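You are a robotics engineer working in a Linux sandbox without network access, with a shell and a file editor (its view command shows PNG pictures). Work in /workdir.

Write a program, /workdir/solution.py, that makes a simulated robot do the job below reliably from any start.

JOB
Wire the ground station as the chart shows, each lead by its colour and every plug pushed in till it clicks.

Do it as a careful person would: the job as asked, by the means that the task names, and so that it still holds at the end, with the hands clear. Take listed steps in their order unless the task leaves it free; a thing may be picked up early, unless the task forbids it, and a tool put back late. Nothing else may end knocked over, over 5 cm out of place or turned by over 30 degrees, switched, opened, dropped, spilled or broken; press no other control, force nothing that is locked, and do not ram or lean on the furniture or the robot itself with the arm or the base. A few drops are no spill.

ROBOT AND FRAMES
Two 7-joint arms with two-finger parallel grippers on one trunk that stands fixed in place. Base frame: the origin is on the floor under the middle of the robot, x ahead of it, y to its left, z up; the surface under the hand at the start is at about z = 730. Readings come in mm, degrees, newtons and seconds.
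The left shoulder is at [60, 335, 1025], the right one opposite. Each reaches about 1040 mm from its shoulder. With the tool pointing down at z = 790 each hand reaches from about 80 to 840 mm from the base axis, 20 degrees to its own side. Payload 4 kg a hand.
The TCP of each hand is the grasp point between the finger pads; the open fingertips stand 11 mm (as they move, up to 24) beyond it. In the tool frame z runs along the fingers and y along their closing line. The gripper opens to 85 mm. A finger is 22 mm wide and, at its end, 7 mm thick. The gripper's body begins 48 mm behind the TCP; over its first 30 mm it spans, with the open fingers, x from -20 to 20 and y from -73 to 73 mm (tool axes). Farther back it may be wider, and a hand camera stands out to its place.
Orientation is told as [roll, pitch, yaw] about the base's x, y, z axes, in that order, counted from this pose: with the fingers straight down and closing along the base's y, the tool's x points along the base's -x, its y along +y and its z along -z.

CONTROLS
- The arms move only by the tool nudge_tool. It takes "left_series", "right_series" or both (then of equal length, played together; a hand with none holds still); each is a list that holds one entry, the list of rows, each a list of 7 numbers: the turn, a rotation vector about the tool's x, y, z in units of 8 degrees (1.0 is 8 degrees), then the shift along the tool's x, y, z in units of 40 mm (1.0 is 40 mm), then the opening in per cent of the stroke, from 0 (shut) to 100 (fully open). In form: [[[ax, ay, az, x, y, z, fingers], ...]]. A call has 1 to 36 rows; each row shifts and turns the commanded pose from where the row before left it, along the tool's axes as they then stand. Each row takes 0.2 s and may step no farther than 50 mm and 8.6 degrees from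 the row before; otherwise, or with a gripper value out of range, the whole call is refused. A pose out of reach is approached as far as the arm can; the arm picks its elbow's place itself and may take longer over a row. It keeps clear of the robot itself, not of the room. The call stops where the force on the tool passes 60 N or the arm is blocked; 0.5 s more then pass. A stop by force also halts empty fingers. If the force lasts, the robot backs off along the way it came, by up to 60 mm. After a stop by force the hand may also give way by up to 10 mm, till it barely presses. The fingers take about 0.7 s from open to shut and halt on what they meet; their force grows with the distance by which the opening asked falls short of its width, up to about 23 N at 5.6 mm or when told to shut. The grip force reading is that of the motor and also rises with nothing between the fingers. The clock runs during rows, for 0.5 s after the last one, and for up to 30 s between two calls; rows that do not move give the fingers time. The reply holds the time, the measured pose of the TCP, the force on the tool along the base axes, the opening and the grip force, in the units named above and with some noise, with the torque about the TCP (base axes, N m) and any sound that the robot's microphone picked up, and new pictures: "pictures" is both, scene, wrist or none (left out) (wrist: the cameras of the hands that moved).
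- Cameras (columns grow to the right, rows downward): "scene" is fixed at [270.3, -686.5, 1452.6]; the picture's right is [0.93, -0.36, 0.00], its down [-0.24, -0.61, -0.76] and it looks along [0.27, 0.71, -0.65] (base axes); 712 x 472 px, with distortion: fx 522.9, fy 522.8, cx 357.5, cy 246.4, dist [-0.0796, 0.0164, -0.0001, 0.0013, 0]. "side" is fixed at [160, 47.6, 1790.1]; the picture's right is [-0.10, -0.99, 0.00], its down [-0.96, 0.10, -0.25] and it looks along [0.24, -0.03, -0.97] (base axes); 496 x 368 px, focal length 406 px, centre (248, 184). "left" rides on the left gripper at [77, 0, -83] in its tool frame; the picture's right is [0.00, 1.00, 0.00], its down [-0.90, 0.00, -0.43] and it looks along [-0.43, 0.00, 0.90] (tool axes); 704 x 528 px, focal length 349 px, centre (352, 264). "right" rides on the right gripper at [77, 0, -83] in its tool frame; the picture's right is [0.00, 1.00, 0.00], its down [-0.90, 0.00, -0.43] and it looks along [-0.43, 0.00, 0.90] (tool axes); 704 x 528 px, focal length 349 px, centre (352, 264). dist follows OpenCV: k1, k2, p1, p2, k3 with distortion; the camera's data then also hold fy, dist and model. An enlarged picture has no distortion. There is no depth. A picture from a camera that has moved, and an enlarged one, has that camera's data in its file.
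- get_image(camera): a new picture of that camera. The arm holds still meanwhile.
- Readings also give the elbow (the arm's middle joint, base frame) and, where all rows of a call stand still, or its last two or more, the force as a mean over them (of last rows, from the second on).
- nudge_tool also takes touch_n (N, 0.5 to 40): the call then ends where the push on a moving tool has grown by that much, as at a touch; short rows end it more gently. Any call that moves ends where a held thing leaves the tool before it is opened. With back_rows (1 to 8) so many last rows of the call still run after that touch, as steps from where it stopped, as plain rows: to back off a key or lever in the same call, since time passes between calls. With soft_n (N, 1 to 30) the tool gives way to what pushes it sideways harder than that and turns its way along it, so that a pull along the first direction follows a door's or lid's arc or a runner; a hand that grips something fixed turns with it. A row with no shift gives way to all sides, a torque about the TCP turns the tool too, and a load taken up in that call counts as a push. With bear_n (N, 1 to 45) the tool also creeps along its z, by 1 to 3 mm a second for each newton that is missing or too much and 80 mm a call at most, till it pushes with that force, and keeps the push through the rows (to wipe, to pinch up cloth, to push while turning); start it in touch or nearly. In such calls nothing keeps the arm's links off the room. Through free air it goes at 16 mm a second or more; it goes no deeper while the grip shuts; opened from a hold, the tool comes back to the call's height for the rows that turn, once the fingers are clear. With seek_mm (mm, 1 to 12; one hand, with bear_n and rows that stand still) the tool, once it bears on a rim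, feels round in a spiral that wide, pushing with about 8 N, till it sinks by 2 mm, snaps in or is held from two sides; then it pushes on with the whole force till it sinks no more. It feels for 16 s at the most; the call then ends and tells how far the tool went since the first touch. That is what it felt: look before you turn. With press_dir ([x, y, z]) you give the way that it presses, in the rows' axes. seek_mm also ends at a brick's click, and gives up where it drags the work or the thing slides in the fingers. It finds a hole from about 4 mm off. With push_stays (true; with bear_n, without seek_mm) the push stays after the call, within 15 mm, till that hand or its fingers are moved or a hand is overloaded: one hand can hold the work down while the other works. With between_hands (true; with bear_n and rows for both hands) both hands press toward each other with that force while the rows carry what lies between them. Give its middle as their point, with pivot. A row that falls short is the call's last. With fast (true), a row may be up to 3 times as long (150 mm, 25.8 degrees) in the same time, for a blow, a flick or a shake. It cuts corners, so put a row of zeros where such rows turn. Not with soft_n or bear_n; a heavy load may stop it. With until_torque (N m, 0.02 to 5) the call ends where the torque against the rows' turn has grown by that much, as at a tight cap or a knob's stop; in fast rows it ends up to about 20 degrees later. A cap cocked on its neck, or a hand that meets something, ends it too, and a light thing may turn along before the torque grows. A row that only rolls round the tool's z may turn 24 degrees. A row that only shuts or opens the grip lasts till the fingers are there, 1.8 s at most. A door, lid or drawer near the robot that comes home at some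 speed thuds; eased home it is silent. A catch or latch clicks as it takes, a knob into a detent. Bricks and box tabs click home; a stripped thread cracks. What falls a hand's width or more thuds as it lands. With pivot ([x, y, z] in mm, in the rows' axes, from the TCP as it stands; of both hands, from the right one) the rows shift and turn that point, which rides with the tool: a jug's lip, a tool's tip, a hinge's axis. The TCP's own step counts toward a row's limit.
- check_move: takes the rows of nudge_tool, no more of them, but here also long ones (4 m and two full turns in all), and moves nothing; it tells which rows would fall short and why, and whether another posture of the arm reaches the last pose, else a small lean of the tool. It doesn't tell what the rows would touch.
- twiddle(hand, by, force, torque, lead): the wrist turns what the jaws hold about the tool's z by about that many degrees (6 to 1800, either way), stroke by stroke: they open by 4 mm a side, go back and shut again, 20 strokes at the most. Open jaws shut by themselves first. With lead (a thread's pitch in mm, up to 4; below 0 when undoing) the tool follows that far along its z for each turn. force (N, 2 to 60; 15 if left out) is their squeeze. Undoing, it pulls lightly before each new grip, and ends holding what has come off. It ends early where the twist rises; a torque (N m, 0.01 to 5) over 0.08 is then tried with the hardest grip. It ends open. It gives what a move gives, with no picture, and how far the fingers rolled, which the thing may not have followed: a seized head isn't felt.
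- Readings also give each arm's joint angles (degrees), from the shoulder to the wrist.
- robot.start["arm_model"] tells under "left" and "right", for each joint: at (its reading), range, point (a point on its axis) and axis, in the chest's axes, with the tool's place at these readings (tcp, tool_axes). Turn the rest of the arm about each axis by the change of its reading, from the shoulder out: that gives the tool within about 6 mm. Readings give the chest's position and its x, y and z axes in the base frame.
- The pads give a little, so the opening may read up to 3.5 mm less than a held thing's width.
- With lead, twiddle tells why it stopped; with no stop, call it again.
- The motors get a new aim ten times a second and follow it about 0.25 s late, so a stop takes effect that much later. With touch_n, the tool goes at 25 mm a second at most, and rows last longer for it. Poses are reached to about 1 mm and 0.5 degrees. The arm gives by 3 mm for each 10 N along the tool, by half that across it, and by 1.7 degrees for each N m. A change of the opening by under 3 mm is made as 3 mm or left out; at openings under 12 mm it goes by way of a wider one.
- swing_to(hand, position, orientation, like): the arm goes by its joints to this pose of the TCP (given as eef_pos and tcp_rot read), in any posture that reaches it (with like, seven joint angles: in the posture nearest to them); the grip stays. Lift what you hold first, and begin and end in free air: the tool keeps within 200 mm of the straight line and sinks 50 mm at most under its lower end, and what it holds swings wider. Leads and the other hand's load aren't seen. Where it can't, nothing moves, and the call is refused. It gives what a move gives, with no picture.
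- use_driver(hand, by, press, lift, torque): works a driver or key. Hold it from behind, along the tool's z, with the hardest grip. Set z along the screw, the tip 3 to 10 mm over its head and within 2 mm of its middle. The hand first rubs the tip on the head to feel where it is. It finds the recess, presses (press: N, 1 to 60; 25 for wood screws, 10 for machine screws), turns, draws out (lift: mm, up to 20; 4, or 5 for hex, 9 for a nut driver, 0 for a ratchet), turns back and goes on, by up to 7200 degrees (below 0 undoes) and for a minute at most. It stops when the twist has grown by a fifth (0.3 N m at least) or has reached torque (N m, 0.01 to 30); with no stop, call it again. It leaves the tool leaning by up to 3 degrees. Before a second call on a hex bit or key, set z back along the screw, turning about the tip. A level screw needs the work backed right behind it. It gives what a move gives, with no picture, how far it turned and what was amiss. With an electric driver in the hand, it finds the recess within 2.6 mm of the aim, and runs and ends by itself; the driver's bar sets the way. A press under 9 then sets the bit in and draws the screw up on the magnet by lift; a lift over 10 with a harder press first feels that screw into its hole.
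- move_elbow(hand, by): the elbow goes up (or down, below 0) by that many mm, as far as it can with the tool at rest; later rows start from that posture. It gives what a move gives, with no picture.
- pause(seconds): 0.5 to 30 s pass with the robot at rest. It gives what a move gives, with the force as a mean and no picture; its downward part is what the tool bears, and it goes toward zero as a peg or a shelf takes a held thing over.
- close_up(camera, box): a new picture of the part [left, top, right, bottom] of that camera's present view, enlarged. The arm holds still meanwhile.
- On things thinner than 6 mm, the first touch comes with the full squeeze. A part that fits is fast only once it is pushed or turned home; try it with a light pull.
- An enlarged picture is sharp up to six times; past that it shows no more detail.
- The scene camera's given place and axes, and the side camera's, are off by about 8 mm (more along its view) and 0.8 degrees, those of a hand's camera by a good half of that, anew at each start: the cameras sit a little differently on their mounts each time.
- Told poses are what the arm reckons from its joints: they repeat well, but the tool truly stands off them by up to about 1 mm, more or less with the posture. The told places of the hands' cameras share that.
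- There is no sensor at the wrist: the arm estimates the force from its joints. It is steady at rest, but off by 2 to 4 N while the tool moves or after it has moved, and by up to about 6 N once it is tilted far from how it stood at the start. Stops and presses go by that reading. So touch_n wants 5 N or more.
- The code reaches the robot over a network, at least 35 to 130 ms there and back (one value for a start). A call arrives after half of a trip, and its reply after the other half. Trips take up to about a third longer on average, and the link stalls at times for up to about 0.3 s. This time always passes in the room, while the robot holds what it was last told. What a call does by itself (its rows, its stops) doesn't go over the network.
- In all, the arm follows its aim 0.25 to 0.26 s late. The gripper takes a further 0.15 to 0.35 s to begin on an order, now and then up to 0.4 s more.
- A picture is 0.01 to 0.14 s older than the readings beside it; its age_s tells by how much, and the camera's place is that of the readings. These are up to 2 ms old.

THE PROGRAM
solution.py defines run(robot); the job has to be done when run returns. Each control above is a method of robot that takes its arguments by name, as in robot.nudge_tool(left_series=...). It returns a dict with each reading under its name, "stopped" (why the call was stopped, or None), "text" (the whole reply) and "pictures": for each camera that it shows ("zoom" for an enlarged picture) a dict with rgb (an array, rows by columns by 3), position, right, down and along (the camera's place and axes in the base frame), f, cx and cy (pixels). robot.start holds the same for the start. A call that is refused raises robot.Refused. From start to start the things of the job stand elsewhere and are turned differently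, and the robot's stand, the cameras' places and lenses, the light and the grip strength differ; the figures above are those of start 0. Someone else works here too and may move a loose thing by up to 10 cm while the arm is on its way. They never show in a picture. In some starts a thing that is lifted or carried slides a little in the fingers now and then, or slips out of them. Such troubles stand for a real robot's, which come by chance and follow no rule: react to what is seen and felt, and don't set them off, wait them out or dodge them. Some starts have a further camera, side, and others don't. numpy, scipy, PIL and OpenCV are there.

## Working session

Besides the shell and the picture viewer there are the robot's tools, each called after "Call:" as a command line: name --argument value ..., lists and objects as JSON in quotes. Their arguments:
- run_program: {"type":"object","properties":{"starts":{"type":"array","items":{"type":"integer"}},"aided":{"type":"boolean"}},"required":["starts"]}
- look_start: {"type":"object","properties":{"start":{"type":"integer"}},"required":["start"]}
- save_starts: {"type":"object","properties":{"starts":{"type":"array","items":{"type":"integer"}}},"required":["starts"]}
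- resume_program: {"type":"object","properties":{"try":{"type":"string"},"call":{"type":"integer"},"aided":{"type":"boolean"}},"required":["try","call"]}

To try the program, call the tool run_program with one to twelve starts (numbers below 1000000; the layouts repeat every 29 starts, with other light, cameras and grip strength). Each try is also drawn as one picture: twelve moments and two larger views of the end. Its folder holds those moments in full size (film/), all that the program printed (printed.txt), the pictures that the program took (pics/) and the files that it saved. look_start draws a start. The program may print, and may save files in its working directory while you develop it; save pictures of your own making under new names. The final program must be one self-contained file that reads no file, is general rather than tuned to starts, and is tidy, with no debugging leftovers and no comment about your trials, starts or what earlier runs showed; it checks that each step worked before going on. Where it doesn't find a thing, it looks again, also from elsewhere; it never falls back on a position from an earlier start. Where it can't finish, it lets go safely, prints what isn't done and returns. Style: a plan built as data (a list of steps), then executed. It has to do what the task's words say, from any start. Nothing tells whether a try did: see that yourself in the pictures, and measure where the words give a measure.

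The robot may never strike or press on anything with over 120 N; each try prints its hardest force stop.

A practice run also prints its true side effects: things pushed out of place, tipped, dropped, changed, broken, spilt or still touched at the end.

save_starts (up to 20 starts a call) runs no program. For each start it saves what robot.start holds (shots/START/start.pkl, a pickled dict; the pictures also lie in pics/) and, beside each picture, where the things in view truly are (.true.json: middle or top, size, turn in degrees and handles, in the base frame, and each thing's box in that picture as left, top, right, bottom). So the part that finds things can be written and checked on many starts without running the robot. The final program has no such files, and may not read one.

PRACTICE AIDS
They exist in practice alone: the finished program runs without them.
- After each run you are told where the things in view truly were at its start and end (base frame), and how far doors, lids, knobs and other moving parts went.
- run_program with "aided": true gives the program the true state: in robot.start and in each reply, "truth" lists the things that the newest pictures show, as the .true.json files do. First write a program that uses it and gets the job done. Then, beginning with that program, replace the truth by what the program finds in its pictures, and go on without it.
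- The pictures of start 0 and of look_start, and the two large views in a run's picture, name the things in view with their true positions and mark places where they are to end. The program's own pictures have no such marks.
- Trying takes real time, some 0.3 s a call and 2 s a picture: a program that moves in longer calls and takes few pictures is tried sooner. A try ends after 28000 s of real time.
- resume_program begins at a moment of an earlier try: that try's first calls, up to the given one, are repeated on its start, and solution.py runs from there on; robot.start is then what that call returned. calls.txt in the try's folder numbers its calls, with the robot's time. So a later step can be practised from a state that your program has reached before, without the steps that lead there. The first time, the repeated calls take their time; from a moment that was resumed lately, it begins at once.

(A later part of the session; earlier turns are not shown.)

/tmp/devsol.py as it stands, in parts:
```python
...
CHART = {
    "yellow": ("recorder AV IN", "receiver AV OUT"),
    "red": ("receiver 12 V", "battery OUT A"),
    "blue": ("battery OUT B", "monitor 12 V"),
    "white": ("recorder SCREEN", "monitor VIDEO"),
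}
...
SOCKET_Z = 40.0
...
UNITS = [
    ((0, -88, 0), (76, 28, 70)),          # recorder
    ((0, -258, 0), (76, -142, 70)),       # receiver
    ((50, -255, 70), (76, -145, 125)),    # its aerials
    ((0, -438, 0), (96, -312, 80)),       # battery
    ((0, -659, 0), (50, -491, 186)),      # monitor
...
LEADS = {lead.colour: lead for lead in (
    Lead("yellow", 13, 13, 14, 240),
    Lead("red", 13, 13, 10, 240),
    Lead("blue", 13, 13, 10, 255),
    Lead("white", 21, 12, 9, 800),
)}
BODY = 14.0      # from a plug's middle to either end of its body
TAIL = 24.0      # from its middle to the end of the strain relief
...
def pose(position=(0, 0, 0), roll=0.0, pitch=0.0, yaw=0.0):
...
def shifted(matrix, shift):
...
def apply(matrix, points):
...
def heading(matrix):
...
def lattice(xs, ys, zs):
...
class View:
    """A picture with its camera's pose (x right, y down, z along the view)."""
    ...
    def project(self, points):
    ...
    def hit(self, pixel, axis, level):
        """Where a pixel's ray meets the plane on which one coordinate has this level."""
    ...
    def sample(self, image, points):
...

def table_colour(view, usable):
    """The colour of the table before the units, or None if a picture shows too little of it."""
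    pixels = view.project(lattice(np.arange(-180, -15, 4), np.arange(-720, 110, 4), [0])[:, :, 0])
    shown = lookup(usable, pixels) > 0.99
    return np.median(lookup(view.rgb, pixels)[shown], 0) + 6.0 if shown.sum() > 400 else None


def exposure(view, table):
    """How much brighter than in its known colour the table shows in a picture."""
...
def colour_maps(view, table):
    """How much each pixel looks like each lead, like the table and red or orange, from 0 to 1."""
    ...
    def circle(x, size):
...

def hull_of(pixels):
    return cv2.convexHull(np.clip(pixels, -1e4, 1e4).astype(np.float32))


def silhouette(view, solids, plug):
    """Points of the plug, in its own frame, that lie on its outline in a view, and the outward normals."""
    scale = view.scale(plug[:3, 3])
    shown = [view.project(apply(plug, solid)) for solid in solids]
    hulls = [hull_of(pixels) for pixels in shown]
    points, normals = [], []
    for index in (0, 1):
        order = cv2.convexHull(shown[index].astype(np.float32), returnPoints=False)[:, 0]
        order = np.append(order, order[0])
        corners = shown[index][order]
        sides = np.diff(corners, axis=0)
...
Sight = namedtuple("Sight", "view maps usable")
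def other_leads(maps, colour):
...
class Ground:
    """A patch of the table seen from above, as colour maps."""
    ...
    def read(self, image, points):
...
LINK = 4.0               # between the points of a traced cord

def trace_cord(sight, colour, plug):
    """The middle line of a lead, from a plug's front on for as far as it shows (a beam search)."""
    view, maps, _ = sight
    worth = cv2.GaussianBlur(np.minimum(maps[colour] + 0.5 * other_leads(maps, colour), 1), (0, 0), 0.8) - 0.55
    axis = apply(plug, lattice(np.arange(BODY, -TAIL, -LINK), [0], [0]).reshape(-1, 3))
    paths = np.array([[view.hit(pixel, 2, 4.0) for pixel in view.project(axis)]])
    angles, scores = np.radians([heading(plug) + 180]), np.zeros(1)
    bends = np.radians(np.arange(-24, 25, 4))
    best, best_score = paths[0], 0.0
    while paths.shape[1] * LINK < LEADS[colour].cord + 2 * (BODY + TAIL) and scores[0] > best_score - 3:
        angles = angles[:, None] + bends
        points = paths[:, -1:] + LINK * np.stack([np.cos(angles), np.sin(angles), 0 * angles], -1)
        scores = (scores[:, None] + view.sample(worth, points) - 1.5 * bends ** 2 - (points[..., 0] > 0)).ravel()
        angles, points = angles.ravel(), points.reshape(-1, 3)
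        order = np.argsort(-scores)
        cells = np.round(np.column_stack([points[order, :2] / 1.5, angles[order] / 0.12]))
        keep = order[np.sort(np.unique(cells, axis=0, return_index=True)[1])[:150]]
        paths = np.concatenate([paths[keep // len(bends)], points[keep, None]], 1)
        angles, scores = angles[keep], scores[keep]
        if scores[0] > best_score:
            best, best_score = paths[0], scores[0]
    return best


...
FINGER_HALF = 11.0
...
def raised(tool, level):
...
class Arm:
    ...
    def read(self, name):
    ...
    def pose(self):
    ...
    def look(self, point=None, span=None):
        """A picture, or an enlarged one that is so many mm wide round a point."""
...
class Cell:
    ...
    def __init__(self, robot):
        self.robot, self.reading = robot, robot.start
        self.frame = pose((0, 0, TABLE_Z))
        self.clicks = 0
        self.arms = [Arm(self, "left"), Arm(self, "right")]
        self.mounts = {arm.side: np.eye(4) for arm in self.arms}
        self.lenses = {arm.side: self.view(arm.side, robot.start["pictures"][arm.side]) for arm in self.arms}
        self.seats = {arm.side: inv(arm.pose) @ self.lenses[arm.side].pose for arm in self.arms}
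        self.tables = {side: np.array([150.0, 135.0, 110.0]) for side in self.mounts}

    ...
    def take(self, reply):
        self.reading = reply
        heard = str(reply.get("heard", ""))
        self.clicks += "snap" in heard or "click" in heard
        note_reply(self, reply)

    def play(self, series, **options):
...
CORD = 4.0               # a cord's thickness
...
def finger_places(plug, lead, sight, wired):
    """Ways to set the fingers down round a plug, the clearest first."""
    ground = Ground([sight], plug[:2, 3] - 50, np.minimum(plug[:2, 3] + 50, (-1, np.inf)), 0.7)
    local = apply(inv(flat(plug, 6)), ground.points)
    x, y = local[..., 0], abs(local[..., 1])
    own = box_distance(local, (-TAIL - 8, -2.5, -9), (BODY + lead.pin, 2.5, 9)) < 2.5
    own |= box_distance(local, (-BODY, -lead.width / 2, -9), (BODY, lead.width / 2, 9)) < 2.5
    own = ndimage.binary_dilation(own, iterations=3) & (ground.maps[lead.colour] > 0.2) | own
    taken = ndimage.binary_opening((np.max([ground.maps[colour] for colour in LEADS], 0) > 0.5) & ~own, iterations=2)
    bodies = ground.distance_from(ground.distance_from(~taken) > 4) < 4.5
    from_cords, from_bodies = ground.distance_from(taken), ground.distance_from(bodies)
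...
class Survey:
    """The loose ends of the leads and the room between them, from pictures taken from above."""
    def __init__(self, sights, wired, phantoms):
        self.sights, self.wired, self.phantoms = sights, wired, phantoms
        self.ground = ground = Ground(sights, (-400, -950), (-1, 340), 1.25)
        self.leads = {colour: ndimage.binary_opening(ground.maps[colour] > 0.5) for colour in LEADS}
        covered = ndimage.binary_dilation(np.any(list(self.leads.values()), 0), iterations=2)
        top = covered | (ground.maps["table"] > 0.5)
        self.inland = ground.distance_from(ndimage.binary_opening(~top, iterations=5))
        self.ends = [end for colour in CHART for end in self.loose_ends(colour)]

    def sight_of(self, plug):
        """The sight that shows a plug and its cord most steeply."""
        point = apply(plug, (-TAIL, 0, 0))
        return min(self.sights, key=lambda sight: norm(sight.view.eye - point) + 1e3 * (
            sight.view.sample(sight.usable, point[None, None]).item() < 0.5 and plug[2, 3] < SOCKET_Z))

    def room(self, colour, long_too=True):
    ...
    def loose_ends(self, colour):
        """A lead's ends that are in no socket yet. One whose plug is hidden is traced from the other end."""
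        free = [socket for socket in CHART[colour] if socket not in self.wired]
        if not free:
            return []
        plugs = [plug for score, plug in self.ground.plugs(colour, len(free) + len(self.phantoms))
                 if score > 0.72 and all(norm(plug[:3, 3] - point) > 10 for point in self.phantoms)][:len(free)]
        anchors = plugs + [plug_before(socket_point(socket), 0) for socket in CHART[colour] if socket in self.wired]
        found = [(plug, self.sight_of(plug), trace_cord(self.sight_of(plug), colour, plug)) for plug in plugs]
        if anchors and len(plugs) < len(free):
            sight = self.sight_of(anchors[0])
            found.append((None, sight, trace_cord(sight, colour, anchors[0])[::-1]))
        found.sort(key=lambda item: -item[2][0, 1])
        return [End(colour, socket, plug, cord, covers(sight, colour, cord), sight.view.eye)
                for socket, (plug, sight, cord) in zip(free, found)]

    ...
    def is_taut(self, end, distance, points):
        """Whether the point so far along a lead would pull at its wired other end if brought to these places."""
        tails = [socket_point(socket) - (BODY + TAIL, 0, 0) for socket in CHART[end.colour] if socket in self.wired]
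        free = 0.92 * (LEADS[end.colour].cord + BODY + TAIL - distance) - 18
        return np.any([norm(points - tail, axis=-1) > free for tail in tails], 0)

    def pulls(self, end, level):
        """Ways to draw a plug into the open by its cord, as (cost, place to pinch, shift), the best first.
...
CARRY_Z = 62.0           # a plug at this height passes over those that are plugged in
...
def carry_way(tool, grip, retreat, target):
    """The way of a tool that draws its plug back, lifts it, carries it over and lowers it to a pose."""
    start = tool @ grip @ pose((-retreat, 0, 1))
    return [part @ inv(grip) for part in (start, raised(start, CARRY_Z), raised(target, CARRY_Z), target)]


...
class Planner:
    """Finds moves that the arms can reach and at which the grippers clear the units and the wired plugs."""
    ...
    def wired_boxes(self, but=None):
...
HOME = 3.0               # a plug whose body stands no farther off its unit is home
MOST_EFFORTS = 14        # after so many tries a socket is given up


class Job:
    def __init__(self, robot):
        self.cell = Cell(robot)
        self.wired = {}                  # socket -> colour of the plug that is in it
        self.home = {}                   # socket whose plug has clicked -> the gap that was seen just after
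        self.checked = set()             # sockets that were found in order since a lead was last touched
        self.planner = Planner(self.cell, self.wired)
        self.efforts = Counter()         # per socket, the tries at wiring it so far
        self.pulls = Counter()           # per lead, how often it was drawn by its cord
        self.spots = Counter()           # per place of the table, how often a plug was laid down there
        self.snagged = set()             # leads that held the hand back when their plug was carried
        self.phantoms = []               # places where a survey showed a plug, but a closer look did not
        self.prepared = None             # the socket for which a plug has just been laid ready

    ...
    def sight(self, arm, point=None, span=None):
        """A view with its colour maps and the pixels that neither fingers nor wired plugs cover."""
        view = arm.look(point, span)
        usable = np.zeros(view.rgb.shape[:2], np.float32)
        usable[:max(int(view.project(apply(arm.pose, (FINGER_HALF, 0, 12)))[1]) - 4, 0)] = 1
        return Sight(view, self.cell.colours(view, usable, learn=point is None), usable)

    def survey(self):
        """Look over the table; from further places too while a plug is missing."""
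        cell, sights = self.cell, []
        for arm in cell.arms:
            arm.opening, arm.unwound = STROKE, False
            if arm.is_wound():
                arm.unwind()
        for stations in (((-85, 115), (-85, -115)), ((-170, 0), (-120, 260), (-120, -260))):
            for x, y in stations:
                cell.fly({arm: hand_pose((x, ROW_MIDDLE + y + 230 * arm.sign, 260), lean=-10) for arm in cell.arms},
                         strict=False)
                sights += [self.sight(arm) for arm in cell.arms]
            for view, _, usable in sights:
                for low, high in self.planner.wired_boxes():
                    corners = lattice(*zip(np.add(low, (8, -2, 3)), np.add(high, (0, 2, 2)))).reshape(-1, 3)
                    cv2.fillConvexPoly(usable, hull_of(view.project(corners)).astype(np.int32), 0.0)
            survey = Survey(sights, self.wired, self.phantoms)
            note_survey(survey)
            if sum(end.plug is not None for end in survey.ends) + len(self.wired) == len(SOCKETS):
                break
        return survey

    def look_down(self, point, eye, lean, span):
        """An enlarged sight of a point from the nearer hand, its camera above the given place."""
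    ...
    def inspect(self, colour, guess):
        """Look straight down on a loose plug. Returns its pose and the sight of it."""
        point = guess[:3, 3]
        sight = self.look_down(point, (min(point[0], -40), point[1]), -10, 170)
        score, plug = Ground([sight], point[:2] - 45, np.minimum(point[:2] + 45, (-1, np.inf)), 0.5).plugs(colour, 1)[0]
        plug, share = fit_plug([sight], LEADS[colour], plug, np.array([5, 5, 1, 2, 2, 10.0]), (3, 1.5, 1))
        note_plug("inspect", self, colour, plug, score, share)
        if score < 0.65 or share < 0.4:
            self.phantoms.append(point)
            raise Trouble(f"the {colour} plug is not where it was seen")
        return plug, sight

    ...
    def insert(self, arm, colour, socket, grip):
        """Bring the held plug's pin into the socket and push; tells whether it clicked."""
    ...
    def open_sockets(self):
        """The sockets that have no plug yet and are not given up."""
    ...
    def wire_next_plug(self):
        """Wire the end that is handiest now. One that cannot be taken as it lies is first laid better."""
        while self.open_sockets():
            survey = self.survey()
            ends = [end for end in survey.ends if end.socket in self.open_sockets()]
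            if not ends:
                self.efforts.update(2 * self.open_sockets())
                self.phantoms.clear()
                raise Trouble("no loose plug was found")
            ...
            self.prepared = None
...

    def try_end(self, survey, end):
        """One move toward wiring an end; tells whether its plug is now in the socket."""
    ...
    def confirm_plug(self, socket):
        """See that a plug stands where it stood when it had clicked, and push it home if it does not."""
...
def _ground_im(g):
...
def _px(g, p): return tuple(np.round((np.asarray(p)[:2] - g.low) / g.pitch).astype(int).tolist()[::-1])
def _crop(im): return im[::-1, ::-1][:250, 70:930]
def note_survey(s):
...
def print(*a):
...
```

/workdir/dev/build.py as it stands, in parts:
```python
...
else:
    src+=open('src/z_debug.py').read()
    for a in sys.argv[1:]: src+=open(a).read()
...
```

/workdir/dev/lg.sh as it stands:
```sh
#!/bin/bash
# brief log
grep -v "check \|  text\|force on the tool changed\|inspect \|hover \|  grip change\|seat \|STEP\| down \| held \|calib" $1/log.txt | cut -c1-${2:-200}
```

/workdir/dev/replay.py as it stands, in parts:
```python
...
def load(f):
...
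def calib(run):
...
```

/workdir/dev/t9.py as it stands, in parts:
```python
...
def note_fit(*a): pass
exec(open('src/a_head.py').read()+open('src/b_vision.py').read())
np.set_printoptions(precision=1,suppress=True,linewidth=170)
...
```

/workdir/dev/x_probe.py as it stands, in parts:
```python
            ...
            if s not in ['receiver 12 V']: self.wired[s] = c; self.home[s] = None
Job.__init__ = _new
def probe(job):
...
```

View /tmp/m.png

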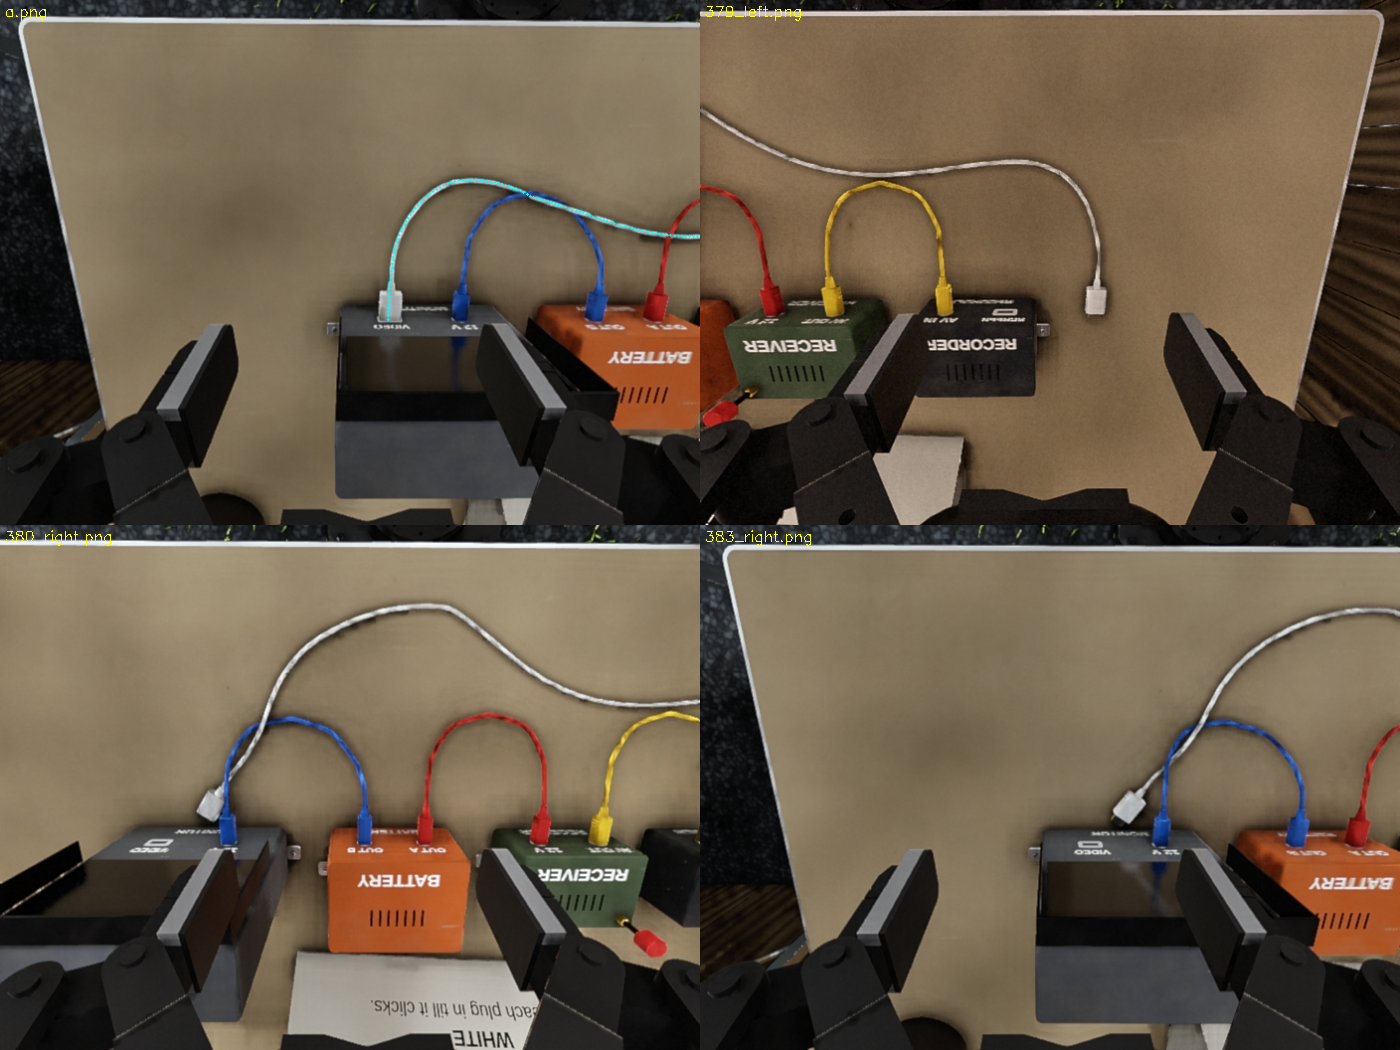

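```bash
cd /workdir && python3 - <<'E'
import re
def sub(f, a, b):
    s=open(f).read(); assert s.count(a)==1,(f,a,s.count(a)); open(f,'w').write(s.replace(a,b))
V,R,P,J='src/b_vision.py','src/c_robot.py','src/d_plan.py','src/e_job.py'

# shadow helper
sub(V,'''def hull_of(pixels):
    return cv2.convexHull(np.clip(pixels, -1e4, 1e4).astype(np.float32))


''','')
sub(V,'''def table_colour(view, usable):''','''def hull_of(pixels):
    return cv2.convexHull(np.clip(pixels, -1e4, 1e4).astype(np.float32))


def box_mask(view, boxes):
    """1 at the pixels that any of the boxes covers, 0 elsewhere."""
    mask = np.zeros(view.rgb.shape[:2], np.float32)
    for low, high in boxes:
        corners = lattice(*zip(low, high)).reshape(-1, 3)
        cv2.fillConvexPoly(mask, hull_of(view.project(corners)).round().astype(np.int32), 1.0)
    return mask


def table_colour(view, usable):''')
sub(V,'''def trace_cord(sight, colour, plug):
    """The middle line of a lead, from a plug's front on for as far as it shows (a beam search)."""
    view, maps, _ = sight
    worth = cv2.GaussianBlur(np.minimum(maps[colour] + 0.5 * other_leads(maps, colour), 1), (0, 0), 0.8) - 0.55
    axis = apply(plug, lattice(np.arange(BODY, -TAIL, -LINK), [0], [0]).reshape(-1, 3))
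    paths = np.array([[view.hit(pixel, 2, 4.0) for pixel in view.project(axis)]])
    angles, scores = np.radians([heading(plug) + 180]), np.zeros(1)
''','''def trace_cord(sight, colour, start):
    """Continue the middle line of a lead, which begins at a plug's front, for as far as it shows (a beam search)."""
    view, maps, _ = sight
    worth = cv2.GaussianBlur(np.minimum(maps[colour] + 0.5 * other_leads(maps, colour), 1), (0, 0), 0.8) - 0.55
    worth -= box_mask(view, UNITS)
    paths, ahead = start[None], start[-1] - start[-4]
    angles, scores = np.arctan2(ahead[1:2], ahead[:1]), np.zeros(1)
''')
sub(V,''' - 1.5 * bends ** 2 - (points[..., 0] > 0)).ravel()''',''' - 1.5 * bends ** 2).ravel()''')

sub(P,'''Ground([sight], plug[:2, 3] - 50, np.minimum(plug[:2, 3] + 50, (-1, np.inf)), 0.7)''','''Ground([sight], plug[:2, 3] - 50, plug[:2, 3] + 50, 0.7)''')
sub(P,'''(-400, -950), (-1, 340), 1.25)''','''(-400, -950), (100, 340), 1.25)''')
sub(P,'''top = covered | (ground.maps["table"] > 0.5)''','''top = covered | (ground.maps["table"] > 0.5) | (ground.points[..., 0] > -1)''')
sub(P,'''    def sight_of(self, plug):
        """The sight that shows a plug and its cord most steeply."""
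        point = apply(plug, (-TAIL, 0, 0))
        return min(self.sights, key=lambda sight: norm(sight.view.eye - point) + 1e3 * (
            sight.view.sample(sight.usable, point[None, None]).item() < 0.5 and plug[2, 3] < SOCKET_Z))
''','''    def sight_at(self, point):
        """The sight that shows a point most steeply."""
        return min(self.sights, key=lambda sight: norm(sight.view.eye - point) + 1e3 * (
            sight.view.sample(sight.usable, point[None, None]).item() < 0.5 and point[2] < SOCKET_Z))

    def sight_of(self, plug):
        return self.sight_at(apply(plug, (-TAIL, 0, 0)))

    def trace_from(self, colour, plug):
        """The best sight of a plug, and its lead for as far as it shows there."""
        sight = self.sight_of(plug)
        axis = sight.view.project(apply(plug, lattice(np.arange(BODY, -TAIL, -LINK), [0], [0]).reshape(-1, 3)))
        return sight, trace_cord(sight, colour, np.array([sight.view.hit(pixel, 2, CORD) for pixel in axis]))

    def trace_back(self, colour, plug):
        """Follow a lead from one sight into the next. Returns the last of them and the lead from its far end."""
        sight, cord = self.trace_from(colour, plug)
        while True:
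            onward = self.sight_at(cord[-1])
            longer = trace_cord(onward, colour, cord)
            if len(longer) < len(cord) + 10:
                return sight, cord[::-1]
            sight, cord = onward, longer
''')
sub(P,'''        found = [(plug, self.sight_of(plug), trace_cord(self.sight_of(plug), colour, plug)) for plug in plugs]
        if anchors and len(plugs) < len(free):
            sight = self.sight_of(anchors[0])
            found.append((None, sight, trace_cord(sight, colour, anchors[0])[::-1]))
''','''        found = [(plug, *self.trace_from(colour, plug)) for plug in plugs]
        if anchors and len(plugs) < len(free):
            found.append((None, *self.trace_back(colour, anchors[0])))
''')
sub(P,'''        free = 0.92 * (LEADS[end.colour].cord + BODY + TAIL - distance) - 18
''','''        traced = LINK * len(end.cord) - BODY - TAIL if end.plug is None else np.inf
        free = 0.92 * (min(LEADS[end.colour].cord + BODY + TAIL, traced) - distance) - 18
''')
sub(P,'''    """The way of a tool that draws its plug back, lifts it, carries it over and lowers it to a pose."""
    start = tool @ grip @ pose((-retreat, 0, 1))
    return [part @ inv(grip) for part in (start, raised(start, CARRY_Z), raised(target, CARRY_Z), target)]
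''','''    """The way of a tool that draws its plug back, lifts it, carries it along before the units and lowers it."""
    start = tool @ grip @ pose((-retreat, 0, 1))
    lifted = raised(start, CARRY_Z)
    before = [shifted(lifted, (-35 - lifted[0, 3], 0, 0))] if lifted[0, 3] > -25 else []
    return [part @ inv(grip) for part in (start, lifted, *before, raised(target, CARRY_Z), target)]
''')

sub(R,'''        self.clicks = 0
''','''        self.clicks = 0
        self.popped = False          # whether a plug was heard to come out
''')
sub(R,'''        self.clicks += "snap" in heard or "click" in heard
''','''        self.clicks += "snap" in heard or "click" in heard
        self.popped |= "pop" in heard
''')

sub(J,'''        self.planner = Planner(self.cell, self.wired)
''','''        self.doubted = []                # sockets to look at again, since a plug was heard to come out
        self.planner = Planner(self.cell, self.wired)
''')
sub(J,'''        """A view with its colour maps and the pixels that neither fingers nor wired plugs cover."""
        view = arm.look(point, span)
        usable = np.zeros(view.rgb.shape[:2], np.float32)
        usable[:max(int(view.project(apply(arm.pose, (FINGER_HALF, 0, 12)))[1]) - 4, 0)] = 1
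''','''        """A view with its colour maps and the pixels that neither the units nor the fingers cover."""
        view = arm.look(point, span)
        usable = 1 - box_mask(view, UNITS)
        usable[max(int(view.project(apply(arm.pose, (FINGER_HALF, 0, 12)))[1]) - 4, 0):] = 0
''')
sub(J,'''        for stations in (((-85, 115), (-85, -115)), ((-170, 0), (-120, 260), (-120, -260))):
''','''        plugs = [(low + (8, -2, 3), high + (0, 2, 2)) for low, high in self.planner.wired_boxes()]
        for stations in SURVEY_ROUNDS:
''')
sub(J,'''                for low, high in self.planner.wired_boxes():
                    corners = lattice(*zip(np.add(low, (8, -2, 3)), np.add(high, (0, 2, 2)))).reshape(-1, 3)
                    cv2.fillConvexPoly(usable, hull_of(view.project(corners)).astype(np.int32), 0.0)
''','''                usable *= 1 - box_mask(view, plugs)
''')
sub(J,'''MOST_EFFORTS = 14        # after so many tries a socket is given up
''','''MOST_EFFORTS = 14        # after so many tries a socket is given up

# Where the pair of hands looks from: over the leads, then farther out, then beside and between the units.
SURVEY_ROUNDS = (((-85, 115), (-85, -115)), ((-170, 0), (-120, 260), (-120, -260)), ((15, -215), (15, 215)))
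''')
sub(J,'''        sight = self.look_down(point, (min(point[0], -40), point[1]), -10, 170)
        score, plug = Ground([sight], point[:2] - 45, np.minimum(point[:2] + 45, (-1, np.inf)), 0.5).plugs(colour, 1)[0]
''','''        sight = self.look_down(point, (np.clip(-40, point[0] - 30, point[0]), point[1]), -10, 170)
        score, plug = Ground([sight], point[:2] - 45, point[:2] + 45, 0.5).plugs(colour, 1)[0]
''')
sub(J,'''        while self.open_sockets():
            survey = self.survey()
''','''        while self.open_sockets():
            self.heed_pops()
            survey = self.survey()
''')
sub(J,'''    def try_end(self, survey, end):''','''    def heed_pops(self):
        """Look at every wired socket again once a plug has been heard to come out."""
        if self.cell.popped:
            self.cell.popped, self.doubted = False, list(self.wired)
        while self.doubted:
            self.confirm_plug(self.doubted.pop())

    def try_end(self, survey, end):''')
sub('src/z_debug.py','''[:250, 70:930]''','''[:330, 70:930]''')
E
python3 dev/build.py && cp solution.py /tmp/devsol.py && cat > dev/t33.py <<'E'
import sys; sys.path.insert(0,'dev')
from replay import *
run='runs/048_start10024'
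frame,mounts,P=calib(run)
def mk(P,wired):
    out=[]
    plugs = [(low + (8, -2, 3), high + (0, 2, 2)) for low, high in S.Planner(None,wired).wired_boxes()]
    for n,k,f in P:
        v=S.View(load(f),k,frame,mounts[k]); u=1-S.box_mask(v,S.UNITS); u[309:]=0
        t=S.table_colour(v,u)
        if t is None: t=np.array([150.,135,110])
        t=t*S.exposure(v,t); u*=1-S.box_mask(v,plugs)
        out.append(S.Sight(v,S.colour_maps(v,t),u))
    return out
wired={s:c for c,ss in S.CHART.items() for s in ss if s not in ('recorder SCREEN',)}
ss=mk([p for p in P if 349<=p[0]<=363],wired)
s=S.Survey(ss,wired,[])
print([(round(sc,2),p[:2,3]) for sc,p in s.ground.plugs('white',3)])
s=S.Survey(ss,wired,[s.ground.plugs('white',1)[0][1][:3,3]])
for e in s.ends:
    print(e.colour,e.socket,e.plug,e.covers,len(e.cord)*4,e.cord[0],e.cord[-1],e.eye)
    for c,site,shift in s.pulls(e,0)[:3]: print(c,site[:3,3],shift)
im=S._ground_im(s.ground)
for p in e.cord[::2]: cv2.circle(im,S._px(s.ground,p),1,(0,160,0),-1)
cv2.imwrite('/tmp/a.png',im[::-1,::-1,::-1])
ims=[]
for x in ss[:2]+ss[6:8]:
    ims.append((x.view.rgb*(0.4+0.6*x.usable[...,None])).astype(np.uint8))
cv2.imwrite('/tmp/b.png',np.vstack([np.hstack(ims[:2]),np.hstack(ims[2:])])[...,::-1])
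E
python3 dev/t33.py && python3 dev/mont.py /tmp/m.png 1 1000 /tmp/a.png /tmp/b.png
```

```text
1786 lines
[(0.95, array([-2.5, 91.2])), (0.53, array([-207.5, -940. ])), (0.53, array([-265., -420.]))]
white recorder SCREEN None {'yellow': 245.0, 'red': 380.0} 876 [-34.2  87.2   4. ] [  16.4 -605.2    4. ] [-180.6 -277.2  359.2]
8.773795021862108 [-77.4  66.4   0. ] [-22.5 -39.    0. ]
8.807099859180788 [-77.4  66.4   0. ] [-37.5 -65.    0. ]
9.118135062952817 [-77.4  66.4   0. ] [-34.5 -28.9   0. ]
```

View /tmp/m.png

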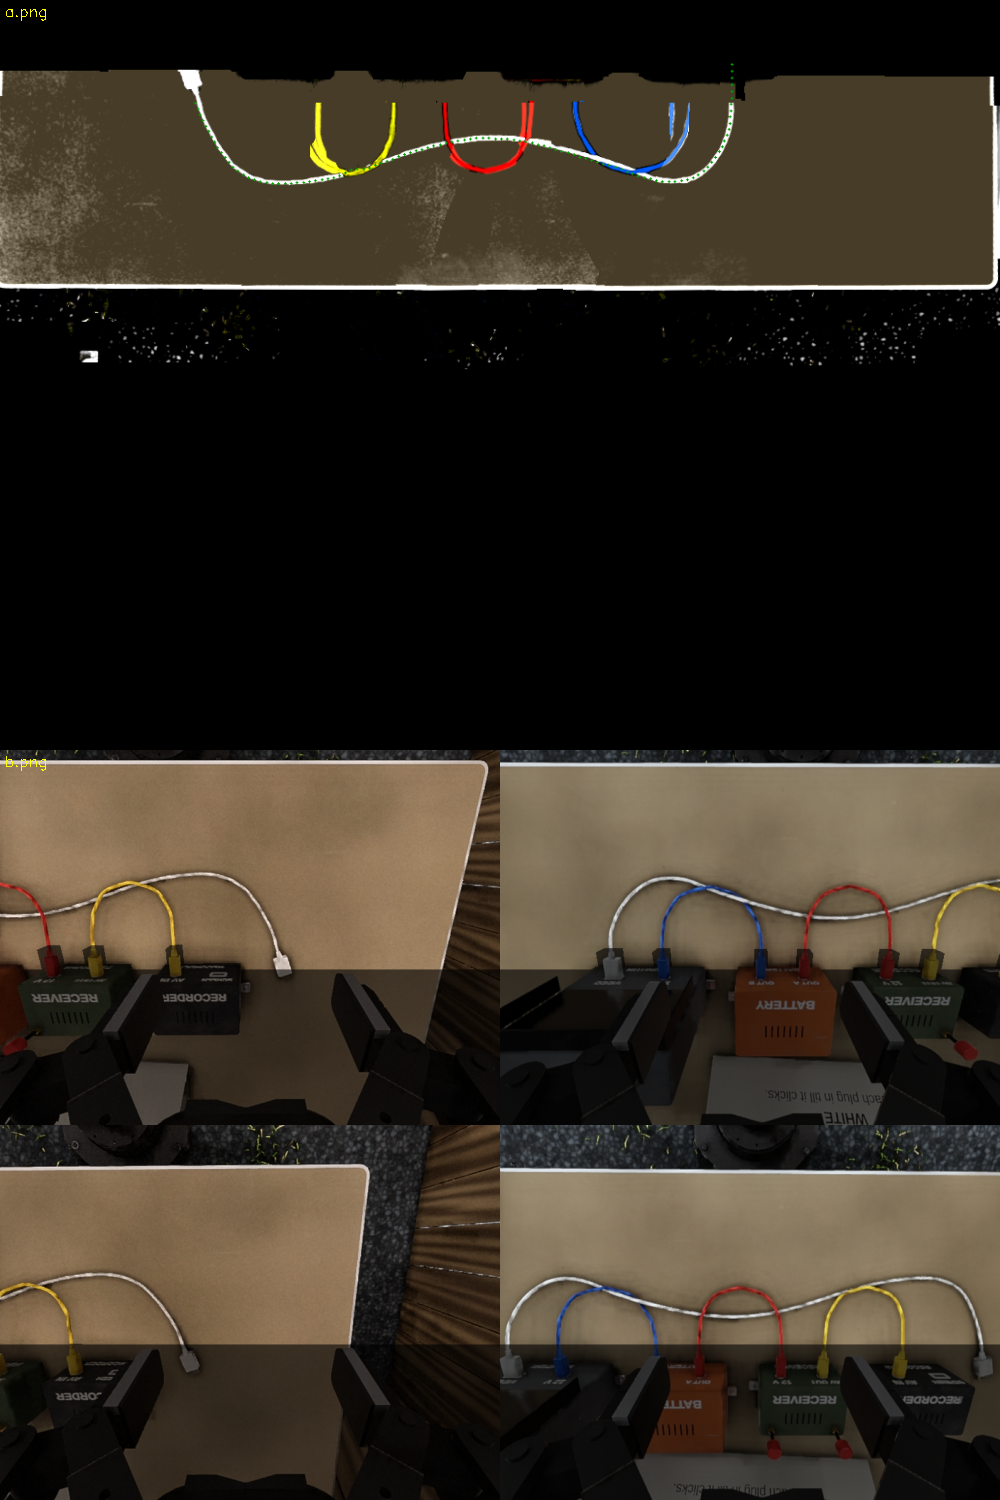

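```bash
cd /workdir && python3 dev/mkresume.py runs/048_start10024 'recorder SCREEN' && python3 dev/build.py dev/x_probe.py; sed -n 405,420p runs/048_start10024/calls.txt | tr '\n' ';'
```

```text
1801 lines
405 750.6 s nudge_tool;406 750.7 s close_up;407 752.2 s nudge_tool;408 752.3 s close_up;409 754.0 s nudge_tool;410 754.1 s close_up;411 755.6 s nudge_tool;412 755.7 s close_up;413 757.1 s nudge_tool;414 757.1 s close_up;415 760.4 s nudge_tool;416 760.5 s get_image;417 760.6 s get_image;418 763.0 s nudge_tool;419 763.1 s get_image;420 763.1 s get_image;
```

Call:
resume_program --try "048_start10024" --call 306

```text
start 10024: the program ran to its end; ended at 650 s after 72 calls; force stops 0; side effects: none; picture: runs/049_start10024/film.png
truly, at the start (base frame, mm): yellow lead middle [408.0, 79.0, 733.0]; yellow plug middle [470.0, 147.0, 736.0], turned -73.0 degrees; yellow plug middle [498.0, 56.0, 737.0], turned -73.0 degrees; red lead middle [497.0, 75.0, 733.0]; red plug middle [578.0, 115.0, 736.0], turned -95.0 degrees; red plug middle [570.0, 20.0, 736.0], turned -95.0 degrees; blue lead middle [405.0, -170.0, 733.0]; blue plug middle [499.0, -162.0, 736.0], turned -118.0 degrees; blue plug middle [449.0, -254.0, 736.0], turned -118.0 degrees; white lead middle [512.0, 67.0, 734.0]; white plug middle [646.0, 382.0, 736.0], turned -96.0 degrees; white plug middle [576.0, -244.0, 736.0], turned -96.0 degrees
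truly, at the end (base frame, mm): yellow lead middle [535.0, 136.0, 761.0]; yellow plug middle [613.0, 190.0, 770.0], turned -90.0 degrees; yellow plug middle [613.0, 80.0, 770.0], turned -90.0 degrees; red lead middle [536.0, -37.0, 761.0]; red plug middle [611.0, 20.0, 770.0], turned -90.0 degrees; red plug middle [611.0, -95.0, 770.0], turned -90.0 degrees; blue lead middle [536.0, -224.0, 758.0]; blue plug middle [611.0, -155.0, 770.0], turned -90.0 degrees; blue plug middle [611.0, -290.0, 770.0], turned -90.0 degrees; white lead middle [525.0, -35.0, 743.0]; white plug middle [610.0, 250.0, 769.0], turned -90.0 degrees; white plug middle [611.0, -359.0, 770.0], turned -91.0 degrees
All leads are wired.
```

```bash
cd /workdir && ls runs | tail -3 && dev/lg.sh runs/049_start10024 170 | tail -50
```

```text
048_start10032
048_start10033
049_start10024
[  3     0]   joints left [6.1, 56.6, -70.8, 61.0, 51.8, 91.4, 118.0]
[  3     0]   joints right [-82.0, 42.9, -90.8, 83.9, 43.0, 94.9, 175.7]
[ 24   562] ends [('w', 'SCREEN', -3, {'y': 297})] -> recorder SCREEN
[ 26   568] places [(0.0, 18.0, 0.0, 34.0, 0.0, 0.0), (1.8, 15.0, 0.0, 34.0, 0.0, 0.0)]
[ 26   568]   joints left [-15.1, 63.7, -65.3, 34.5, 52.6, 108.4, 163.1]
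[ 27   568] move left lean -25.00 yaw 18.08 cost 2.25 open 33 None
[ 38   593] touch [ 3.6 -0.   0.2] [-1.5  0.8 -0.4]
[ 39   595] press 20 [-0.1  0.1 -0.2] [-18.7   2.4   2.8]
[ 40   596] WIRED recorder SCREEN False
[ 44   608] gap recorder SCREEN 3.00 
[ 44   608]   joints left [-26.2, 47.0, -70.2, 81.6, 44.1, 81.5, 135.9]
[ 45   608] move left lean -25.00 yaw 0.00 cost -1.25 open 34 None
[ 51   618] regrip 21.30
[ 52   621]   reply  snap
[ 52   621] push [ 4.4 -1.6  1.6] [-25.9   3.5   7.6] 20.70
[ 57   634] gap recorder SCREEN -1.00 
[ 59   636] gap recorder AV IN -1.50 
[ 61   638] gap receiver AV OUT -1.50 
[ 63   639] gap receiver 12 V -1.75 
[ 65   643] gap battery OUT A -0.75 
[ 67   644] gap battery OUT B -0.75 
[ 69   646] gap monitor 12 V -1.00 
[ 71   648] gap monitor VIDEO -0.50 
[ 72   650] PRINT All leads are wired.
[ 72   650] cpu 8.48
```

```bash
cd /workdir && python3 dev/mkresume.py runs/048_start10024 'recorder SCREEN' && sed -i 's/^Job.__init__ = _new/    self.cell.popped = True\nJob.__init__ = _new/' dev/x_probe.py && tail -5 dev/x_probe.py | cut -c1-150 && python3 dev/build.py dev/x_probe.py
```

```text
    for c, ss in CHART.items():
        for s in ss:
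            if s not in ['recorder SCREEN']: self.wired[s] = c; self.home[s] = None
    self.cell.popped = True
Job.__init__ = _new
1802 lines
```

Call:
resume_program --try "048_start10024" --call 334

```text
start 10024: the program ran to its end; ended at 833 s after 139 calls; force stops 0; side effects: none; picture: runs/050_start10024/film.png
truly, at the start (base frame, mm): yellow lead middle [408.0, 79.0, 733.0]; yellow plug middle [470.0, 147.0, 736.0], turned -73.0 degrees; yellow plug middle [498.0, 56.0, 737.0], turned -73.0 degrees; red lead middle [497.0, 75.0, 733.0]; red plug middle [578.0, 115.0, 736.0], turned -95.0 degrees; red plug middle [570.0, 20.0, 736.0], turned -95.0 degrees; blue lead middle [405.0, -170.0, 733.0]; blue plug middle [499.0, -162.0, 736.0], turned -118.0 degrees; blue plug middle [449.0, -254.0, 736.0], turned -118.0 degrees; white lead middle [512.0, 67.0, 734.0]; white plug middle [646.0, 382.0, 736.0], turned -96.0 degrees; white plug middle [576.0, -244.0, 736.0], turned -96.0 degrees
truly, at the end (base frame, mm): yellow lead middle [535.0, 136.0, 761.0]; yellow plug middle [613.0, 190.0, 770.0], turned -90.0 degrees; yellow plug middle [613.0, 80.0, 770.0], turned -90.0 degrees; red lead middle [536.0, -37.0, 761.0]; red plug middle [611.0, 20.0, 770.0], turned -90.0 degrees; red plug middle [611.0, -95.0, 770.0], turned -90.0 degrees; blue lead middle [536.0, -226.0, 761.0]; blue plug middle [611.0, -155.0, 770.0], turned -89.0 degrees; blue plug middle [611.0, -290.0, 770.0], turned -90.0 degrees; white lead middle [469.0, -65.0, 740.0]; white plug middle [610.0, 250.0, 770.0], turned -90.0 degrees; white plug middle [610.0, -359.0, 770.0], turned -91.0 degrees
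wire_next_plug: the white plug is not in monitor VIDEO
All leads are wired.
```

```bash
cd /workdir && dev/lg.sh runs/050_start10024 170 | grep -v joints | tail -60; python3 dev/mkresume.py runs/048_start10024 'monitor VIDEO' && python3 dev/build.py dev/x_probe.py
```

```text
[  5   597] gap monitor VIDEO None 
[  7   598] gap monitor VIDEO None 
[  7   598] PRINT wire_next_plug: the white plug is not in monitor VIDEO
[  9   601] gap monitor 12 V -1.00 
[ 11   603] gap battery OUT B -1.00 
[ 13   605] gap battery OUT A -0.75 
[ 15   608] gap receiver 12 V -1.75 
[ 17   610] gap receiver AV OUT -1.75 
[ 19   612] gap recorder AV IN -1.50 
[ 40   637] ends [('w', 'SCREEN', 6, {}), ('w', ' VIDEO', 104, {'b': 69})] -> recorder SCREEN
[ 42   643] places [(0.0, 18.0, 0.0, 34.0, 0.0, 0.0), (1.8, 15.0, 0.0, 34.0, 0.0, 0.0)]
[ 43   643] move left lean -25.00 yaw -2.20 cost -1.25 open 34 None
[ 54   670] touch [ 4.8  0.4 -0.4] [-0.4 -1.3  0.6]
[ 55   671]   reply  snap
[ 55   671] press 20 [-2.2  0.3 -0.5] [-10.5   0.9   0.4]
[ 56   672] WIRED recorder SCREEN True
[ 60   684] gap recorder SCREEN -2.00 
[ 66   690] ends [('w', ' VIDEO', 97, {'b': 72})] -> monitor VIDEO
[ 68   696] move right lean 0.00 yaw -23.50 cost 71.04 open 22 [-42.3 -15.4   0. ]
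[ 72   704] pinch at [-0.4  0.  -1.2]
[ 75   708] pinched 2.70
[ 76   710] pulled 2.70 [-42.1 -15.7  -0.5]
[ 84   727] ends [('w', ' VIDEO', -3, {})] -> monitor VIDEO
[ 86   732] places [(8.7, 18.0, 2.5, 33.0, 0.0, 0.0), (13.2, 18.0, 0.0, 29.0, 0.0, 0.0)]
[ 88   737] move right lean 0.00 yaw -2.00 cost 15.81 open 22 [-55.  -95.3   0. ]
[ 92   745] pinch at [-0.5  0.5 -1.3]
[ 95   748] pinched 2.40
[ 96   753] pulled 2.40 [-54.7 -95.6   1.9]
[104   770] ends [('w', ' VIDEO', -3, {})] -> monitor VIDEO
[106   775] places [(0.0, 18.0, 0.0, 34.0, 0.0, 0.0), (1.8, 15.0, 0.0, 34.0, 0.0, 0.0)]
[107   775] move right lean -30.00 yaw 45.36 cost 6.35 open 34 None
[118   799] touch [ 6.5 -0.6 -0.5] [-2.4  2.1  1.9]
[119   801]   reply  snap
[119   801] press 20 [-1.2 -0.1 -1. ] [-19.   -1.    3.2]
[120   802] WIRED monitor VIDEO True
[124   814] gap monitor VIDEO -0.25 
[126   818] gap recorder SCREEN -1.75 
[128   819] gap recorder AV IN -1.75 
[130   821] gap receiver AV OUT -2.00 
[132   823] gap receiver 12 V -1.75 
[134   827] gap battery OUT A -0.50 
[136   828] gap battery OUT B -1.00 
[138   831] gap monitor 12 V -0.50 
[139   833] PRINT All leads are wired.
[139   833] cpu 22.49
1801 lines
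```

Call:
resume_program --try "048_start10024" --call 414

```text
start 10024: the program ran to its end; ended at 1279 s after 253 calls; force stops 0; side effects: none; picture: runs/051_start10024/film.png
truly, at the start (base frame, mm): yellow lead middle [408.0, 79.0, 733.0]; yellow plug middle [470.0, 147.0, 736.0], turned -73.0 degrees; yellow plug middle [498.0, 56.0, 737.0], turned -73.0 degrees; red lead middle [497.0, 75.0, 733.0]; red plug middle [578.0, 115.0, 736.0], turned -95.0 degrees; red plug middle [570.0, 20.0, 736.0], turned -95.0 degrees; blue lead middle [405.0, -170.0, 733.0]; blue plug middle [499.0, -162.0, 736.0], turned -118.0 degrees; blue plug middle [449.0, -254.0, 736.0], turned -118.0 degrees; white lead middle [512.0, 67.0, 734.0]; white plug middle [646.0, 382.0, 736.0], turned -96.0 degrees; white plug middle [576.0, -244.0, 736.0], turned -96.0 degrees
truly, at the end (base frame, mm): yellow lead middle [540.0, 136.0, 753.0]; yellow plug middle [613.0, 190.0, 770.0], turned -90.0 degrees; yellow plug middle [613.0, 80.0, 770.0], turned -90.0 degrees; red lead middle [536.0, -37.0, 761.0]; red plug middle [611.0, 20.0, 770.0], turned -90.0 degrees; red plug middle [611.0, -95.0, 770.0], turned -90.0 degrees; blue lead middle [535.0, -222.0, 761.0]; blue plug middle [611.0, -155.0, 770.0], turned -90.0 degrees; blue plug middle [611.0, -289.0, 770.0], turned -92.0 degrees; white lead middle [506.0, -8.0, 741.0]; white plug middle [611.0, -360.0, 770.0], turned -90.0 degrees; white plug middle [610.0, 250.0, 770.0], turned -90.0 degrees
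wire_next_plug: the white lead has snagged
wire_next_plug: the white plug is not in recorder SCREEN
All leads are wired.
```

```bash
cd /workdir && dev/lg.sh runs/051_start10024 170 | grep -v joints | tail -70
```

```text
[ 47   853] gap monitor 12 V -0.75 
[ 49   854] gap battery OUT B -0.50 
[ 51   856] gap battery OUT A -0.75 
[ 53   860] gap receiver 12 V -1.75 
[ 55   862] gap receiver AV OUT -1.50 
[ 57   864] gap recorder AV IN -1.00 
[ 63   869] ends [('w', 'SCREEN', 105, {'y': 70}), ('w', ' VIDEO', 4, {})] -> monitor VIDEO
[ 65   874] move left lean 0.00 yaw 81.00 cost 44.23 open 22 [-70.5 -25.7   0. ]
[ 69   883] pinch at [ 0.3  1.  -2. ]
[ 72   886] pinched 8.40
[ 73   890] pulled 8.40 [-70.3 -25.8   0.4]
[ 81   906] ends [('w', 'SCREEN', 105, {'y': 68}), ('w', ' VIDEO', 4, {})] -> monitor VIDEO
[ 83   910] places [(0.0, 18.0, 0.0, 34.0, 0.0, 0.0), (1.8, 15.0, 0.0, 34.0, 0.0, 0.0)]
[ 85   919] move right lean -35.00 yaw -35.00 cost 7.89 open 34 None
[ 86   919] move right lean -35.00 yaw -35.00 cost 7.89 open 34 None
[ 87   919] move right lean -35.00 yaw -35.00 cost 7.89 open 34 None
[ 88   919] move right lean 0.00 yaw -119.62 cost 33.27 open 34 ([ -80. -610.    6.] -35.00)
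[ 96   976]   reply  thud
[102   983] ends [('w', 'SCREEN', 105, {'y': 62}), ('w', ' VIDEO', 105, {'b': 117})] -> monitor VIDEO
[105   990] move right lean 8.00 yaw -97.50 cost 18.86 open 22 [-42.3  15.4   0. ]
[109   999] pinch at [ 1.1 -0.6 -1.4]
[112  1002] pinched 8.70
[113  1005] pulled 8.70 [-42.9  15.2  -0.4]
[121  1022] ends [('w', 'SCREEN', 105, {'y': 62}), ('w', ' VIDEO', 105, {'b': 118})] -> recorder SCREEN
[123  1027] move left lean 0.00 yaw 78.50 cost 64.17 open 22 [-110.    0.    0.]
[127  1036] pinch at [ 1.2 -0.4 -1.8]
[130  1039] pinched 2.70
[131  1044] pulled 2.70 [-109.4   -0.7    0.1]
[139  1061] ends [('w', 'SCREEN', 164, {'y': 42}), ('w', ' VIDEO', 105, {'b': 111})] -> monitor VIDEO
[141  1066] places [(0.0, 18.0, 0.0, 34.0, 0.0, 0.0), (1.8, 15.0, 0.0, 34.0, 0.0, 0.0)]
[142  1066] move right lean -30.00 yaw -106.81 cost 9.47 open 34 None
[153  1091] touch [7.2 0.2 0.1] [ 0.   0.  -1.7]
[154  1093]   reply  snap
[154  1093] press 20 [-0.3  0.1 -0.2] [-16.1  -2.5   3.1]
[155  1094] WIRED monitor VIDEO True
[159  1106] gap monitor VIDEO -0.75 
[165  1112] ends [('w', 'SCREEN', 157, {'y': 40})] -> recorder SCREEN
[167  1115] places [(1145.1, 24.0, 2.5, 33.0, 0.0, 0.0), (1145.6, 24.0, 0.0, 34.0, 0.0, 0.0)]
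[168  1115] move left lean 0.00 yaw -31.00 cost 33.20 open 22 [ -75.  -129.9    0. ]
[172  1126] pinch at [ 0.3  0.2 -1.5]
[175  1129] pinched 3.30
[176  1135] pulled 3.30 [ -76.  -129.6   -0.5]
[184  1153] ends [('w', 'SCREEN', -3, {})] -> recorder SCREEN
[186  1156] places [(1078.1, 24.0, 2.5, 33.0, 0.0, 26.2), (1082.6, 24.0, 0.0, 29.0, 0.0, 26.2)]
[187  1156] move left lean 0.00 yaw 58.00 cost 14.68 open 22 [-37.5  65.    0. ]
[191  1166] pinch at [ 0.3  0.1 -1.8]
[194  1170] pinched 2.70
[195  1173] pulled 2.70 [-37.2  65.4  -0.3]
[203  1190] ends [('w', 'SCREEN', -3, {})] -> recorder SCREEN
[205  1193] places [(0.0, 18.0, 0.0, 34.0, 0.0, 0.0), (1.8, 15.0, 0.0, 34.0, 0.0, 0.0)]
[206  1193] move left lean -25.00 yaw 64.19 cost -0.97 open 34 None
[217  1220] touch [ 3.7  0.5 -0.2] [ 1.6 -1.1 -1.1]
[218  1222]   reply  snap
[218  1222] press 20 [-2.   0.7 -0.7] [-12.1   0.3   1.8]
[219  1223] WIRED recorder SCREEN True
[223  1234] gap recorder SCREEN -2.25 
[225  1236] gap recorder AV IN -1.75 
[226  1236] move left lean -25.00 yaw 0.00 cost -1.25 open 26 None
[232  1245] regrip 13.20
[233  1247] push [ 0.9 -1.6  0.5] [-23.2   2.9   6. ] 13.20
[238  1261] gap recorder AV IN -1.75 
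[240  1263] gap receiver AV OUT -1.75 
[242  1264] gap receiver 12 V -2.00 
[244  1268] gap battery OUT A -0.75 
[246  1270] gap battery OUT B -0.75 
[248  1271] gap monitor 12 V -0.75 
[250  1273] gap monitor VIDEO -0.50 
[252  1276] gap recorder SCREEN -2.00 
[253  1278] PRINT All leads are wired.
[253  1278] cpu 62.06
```

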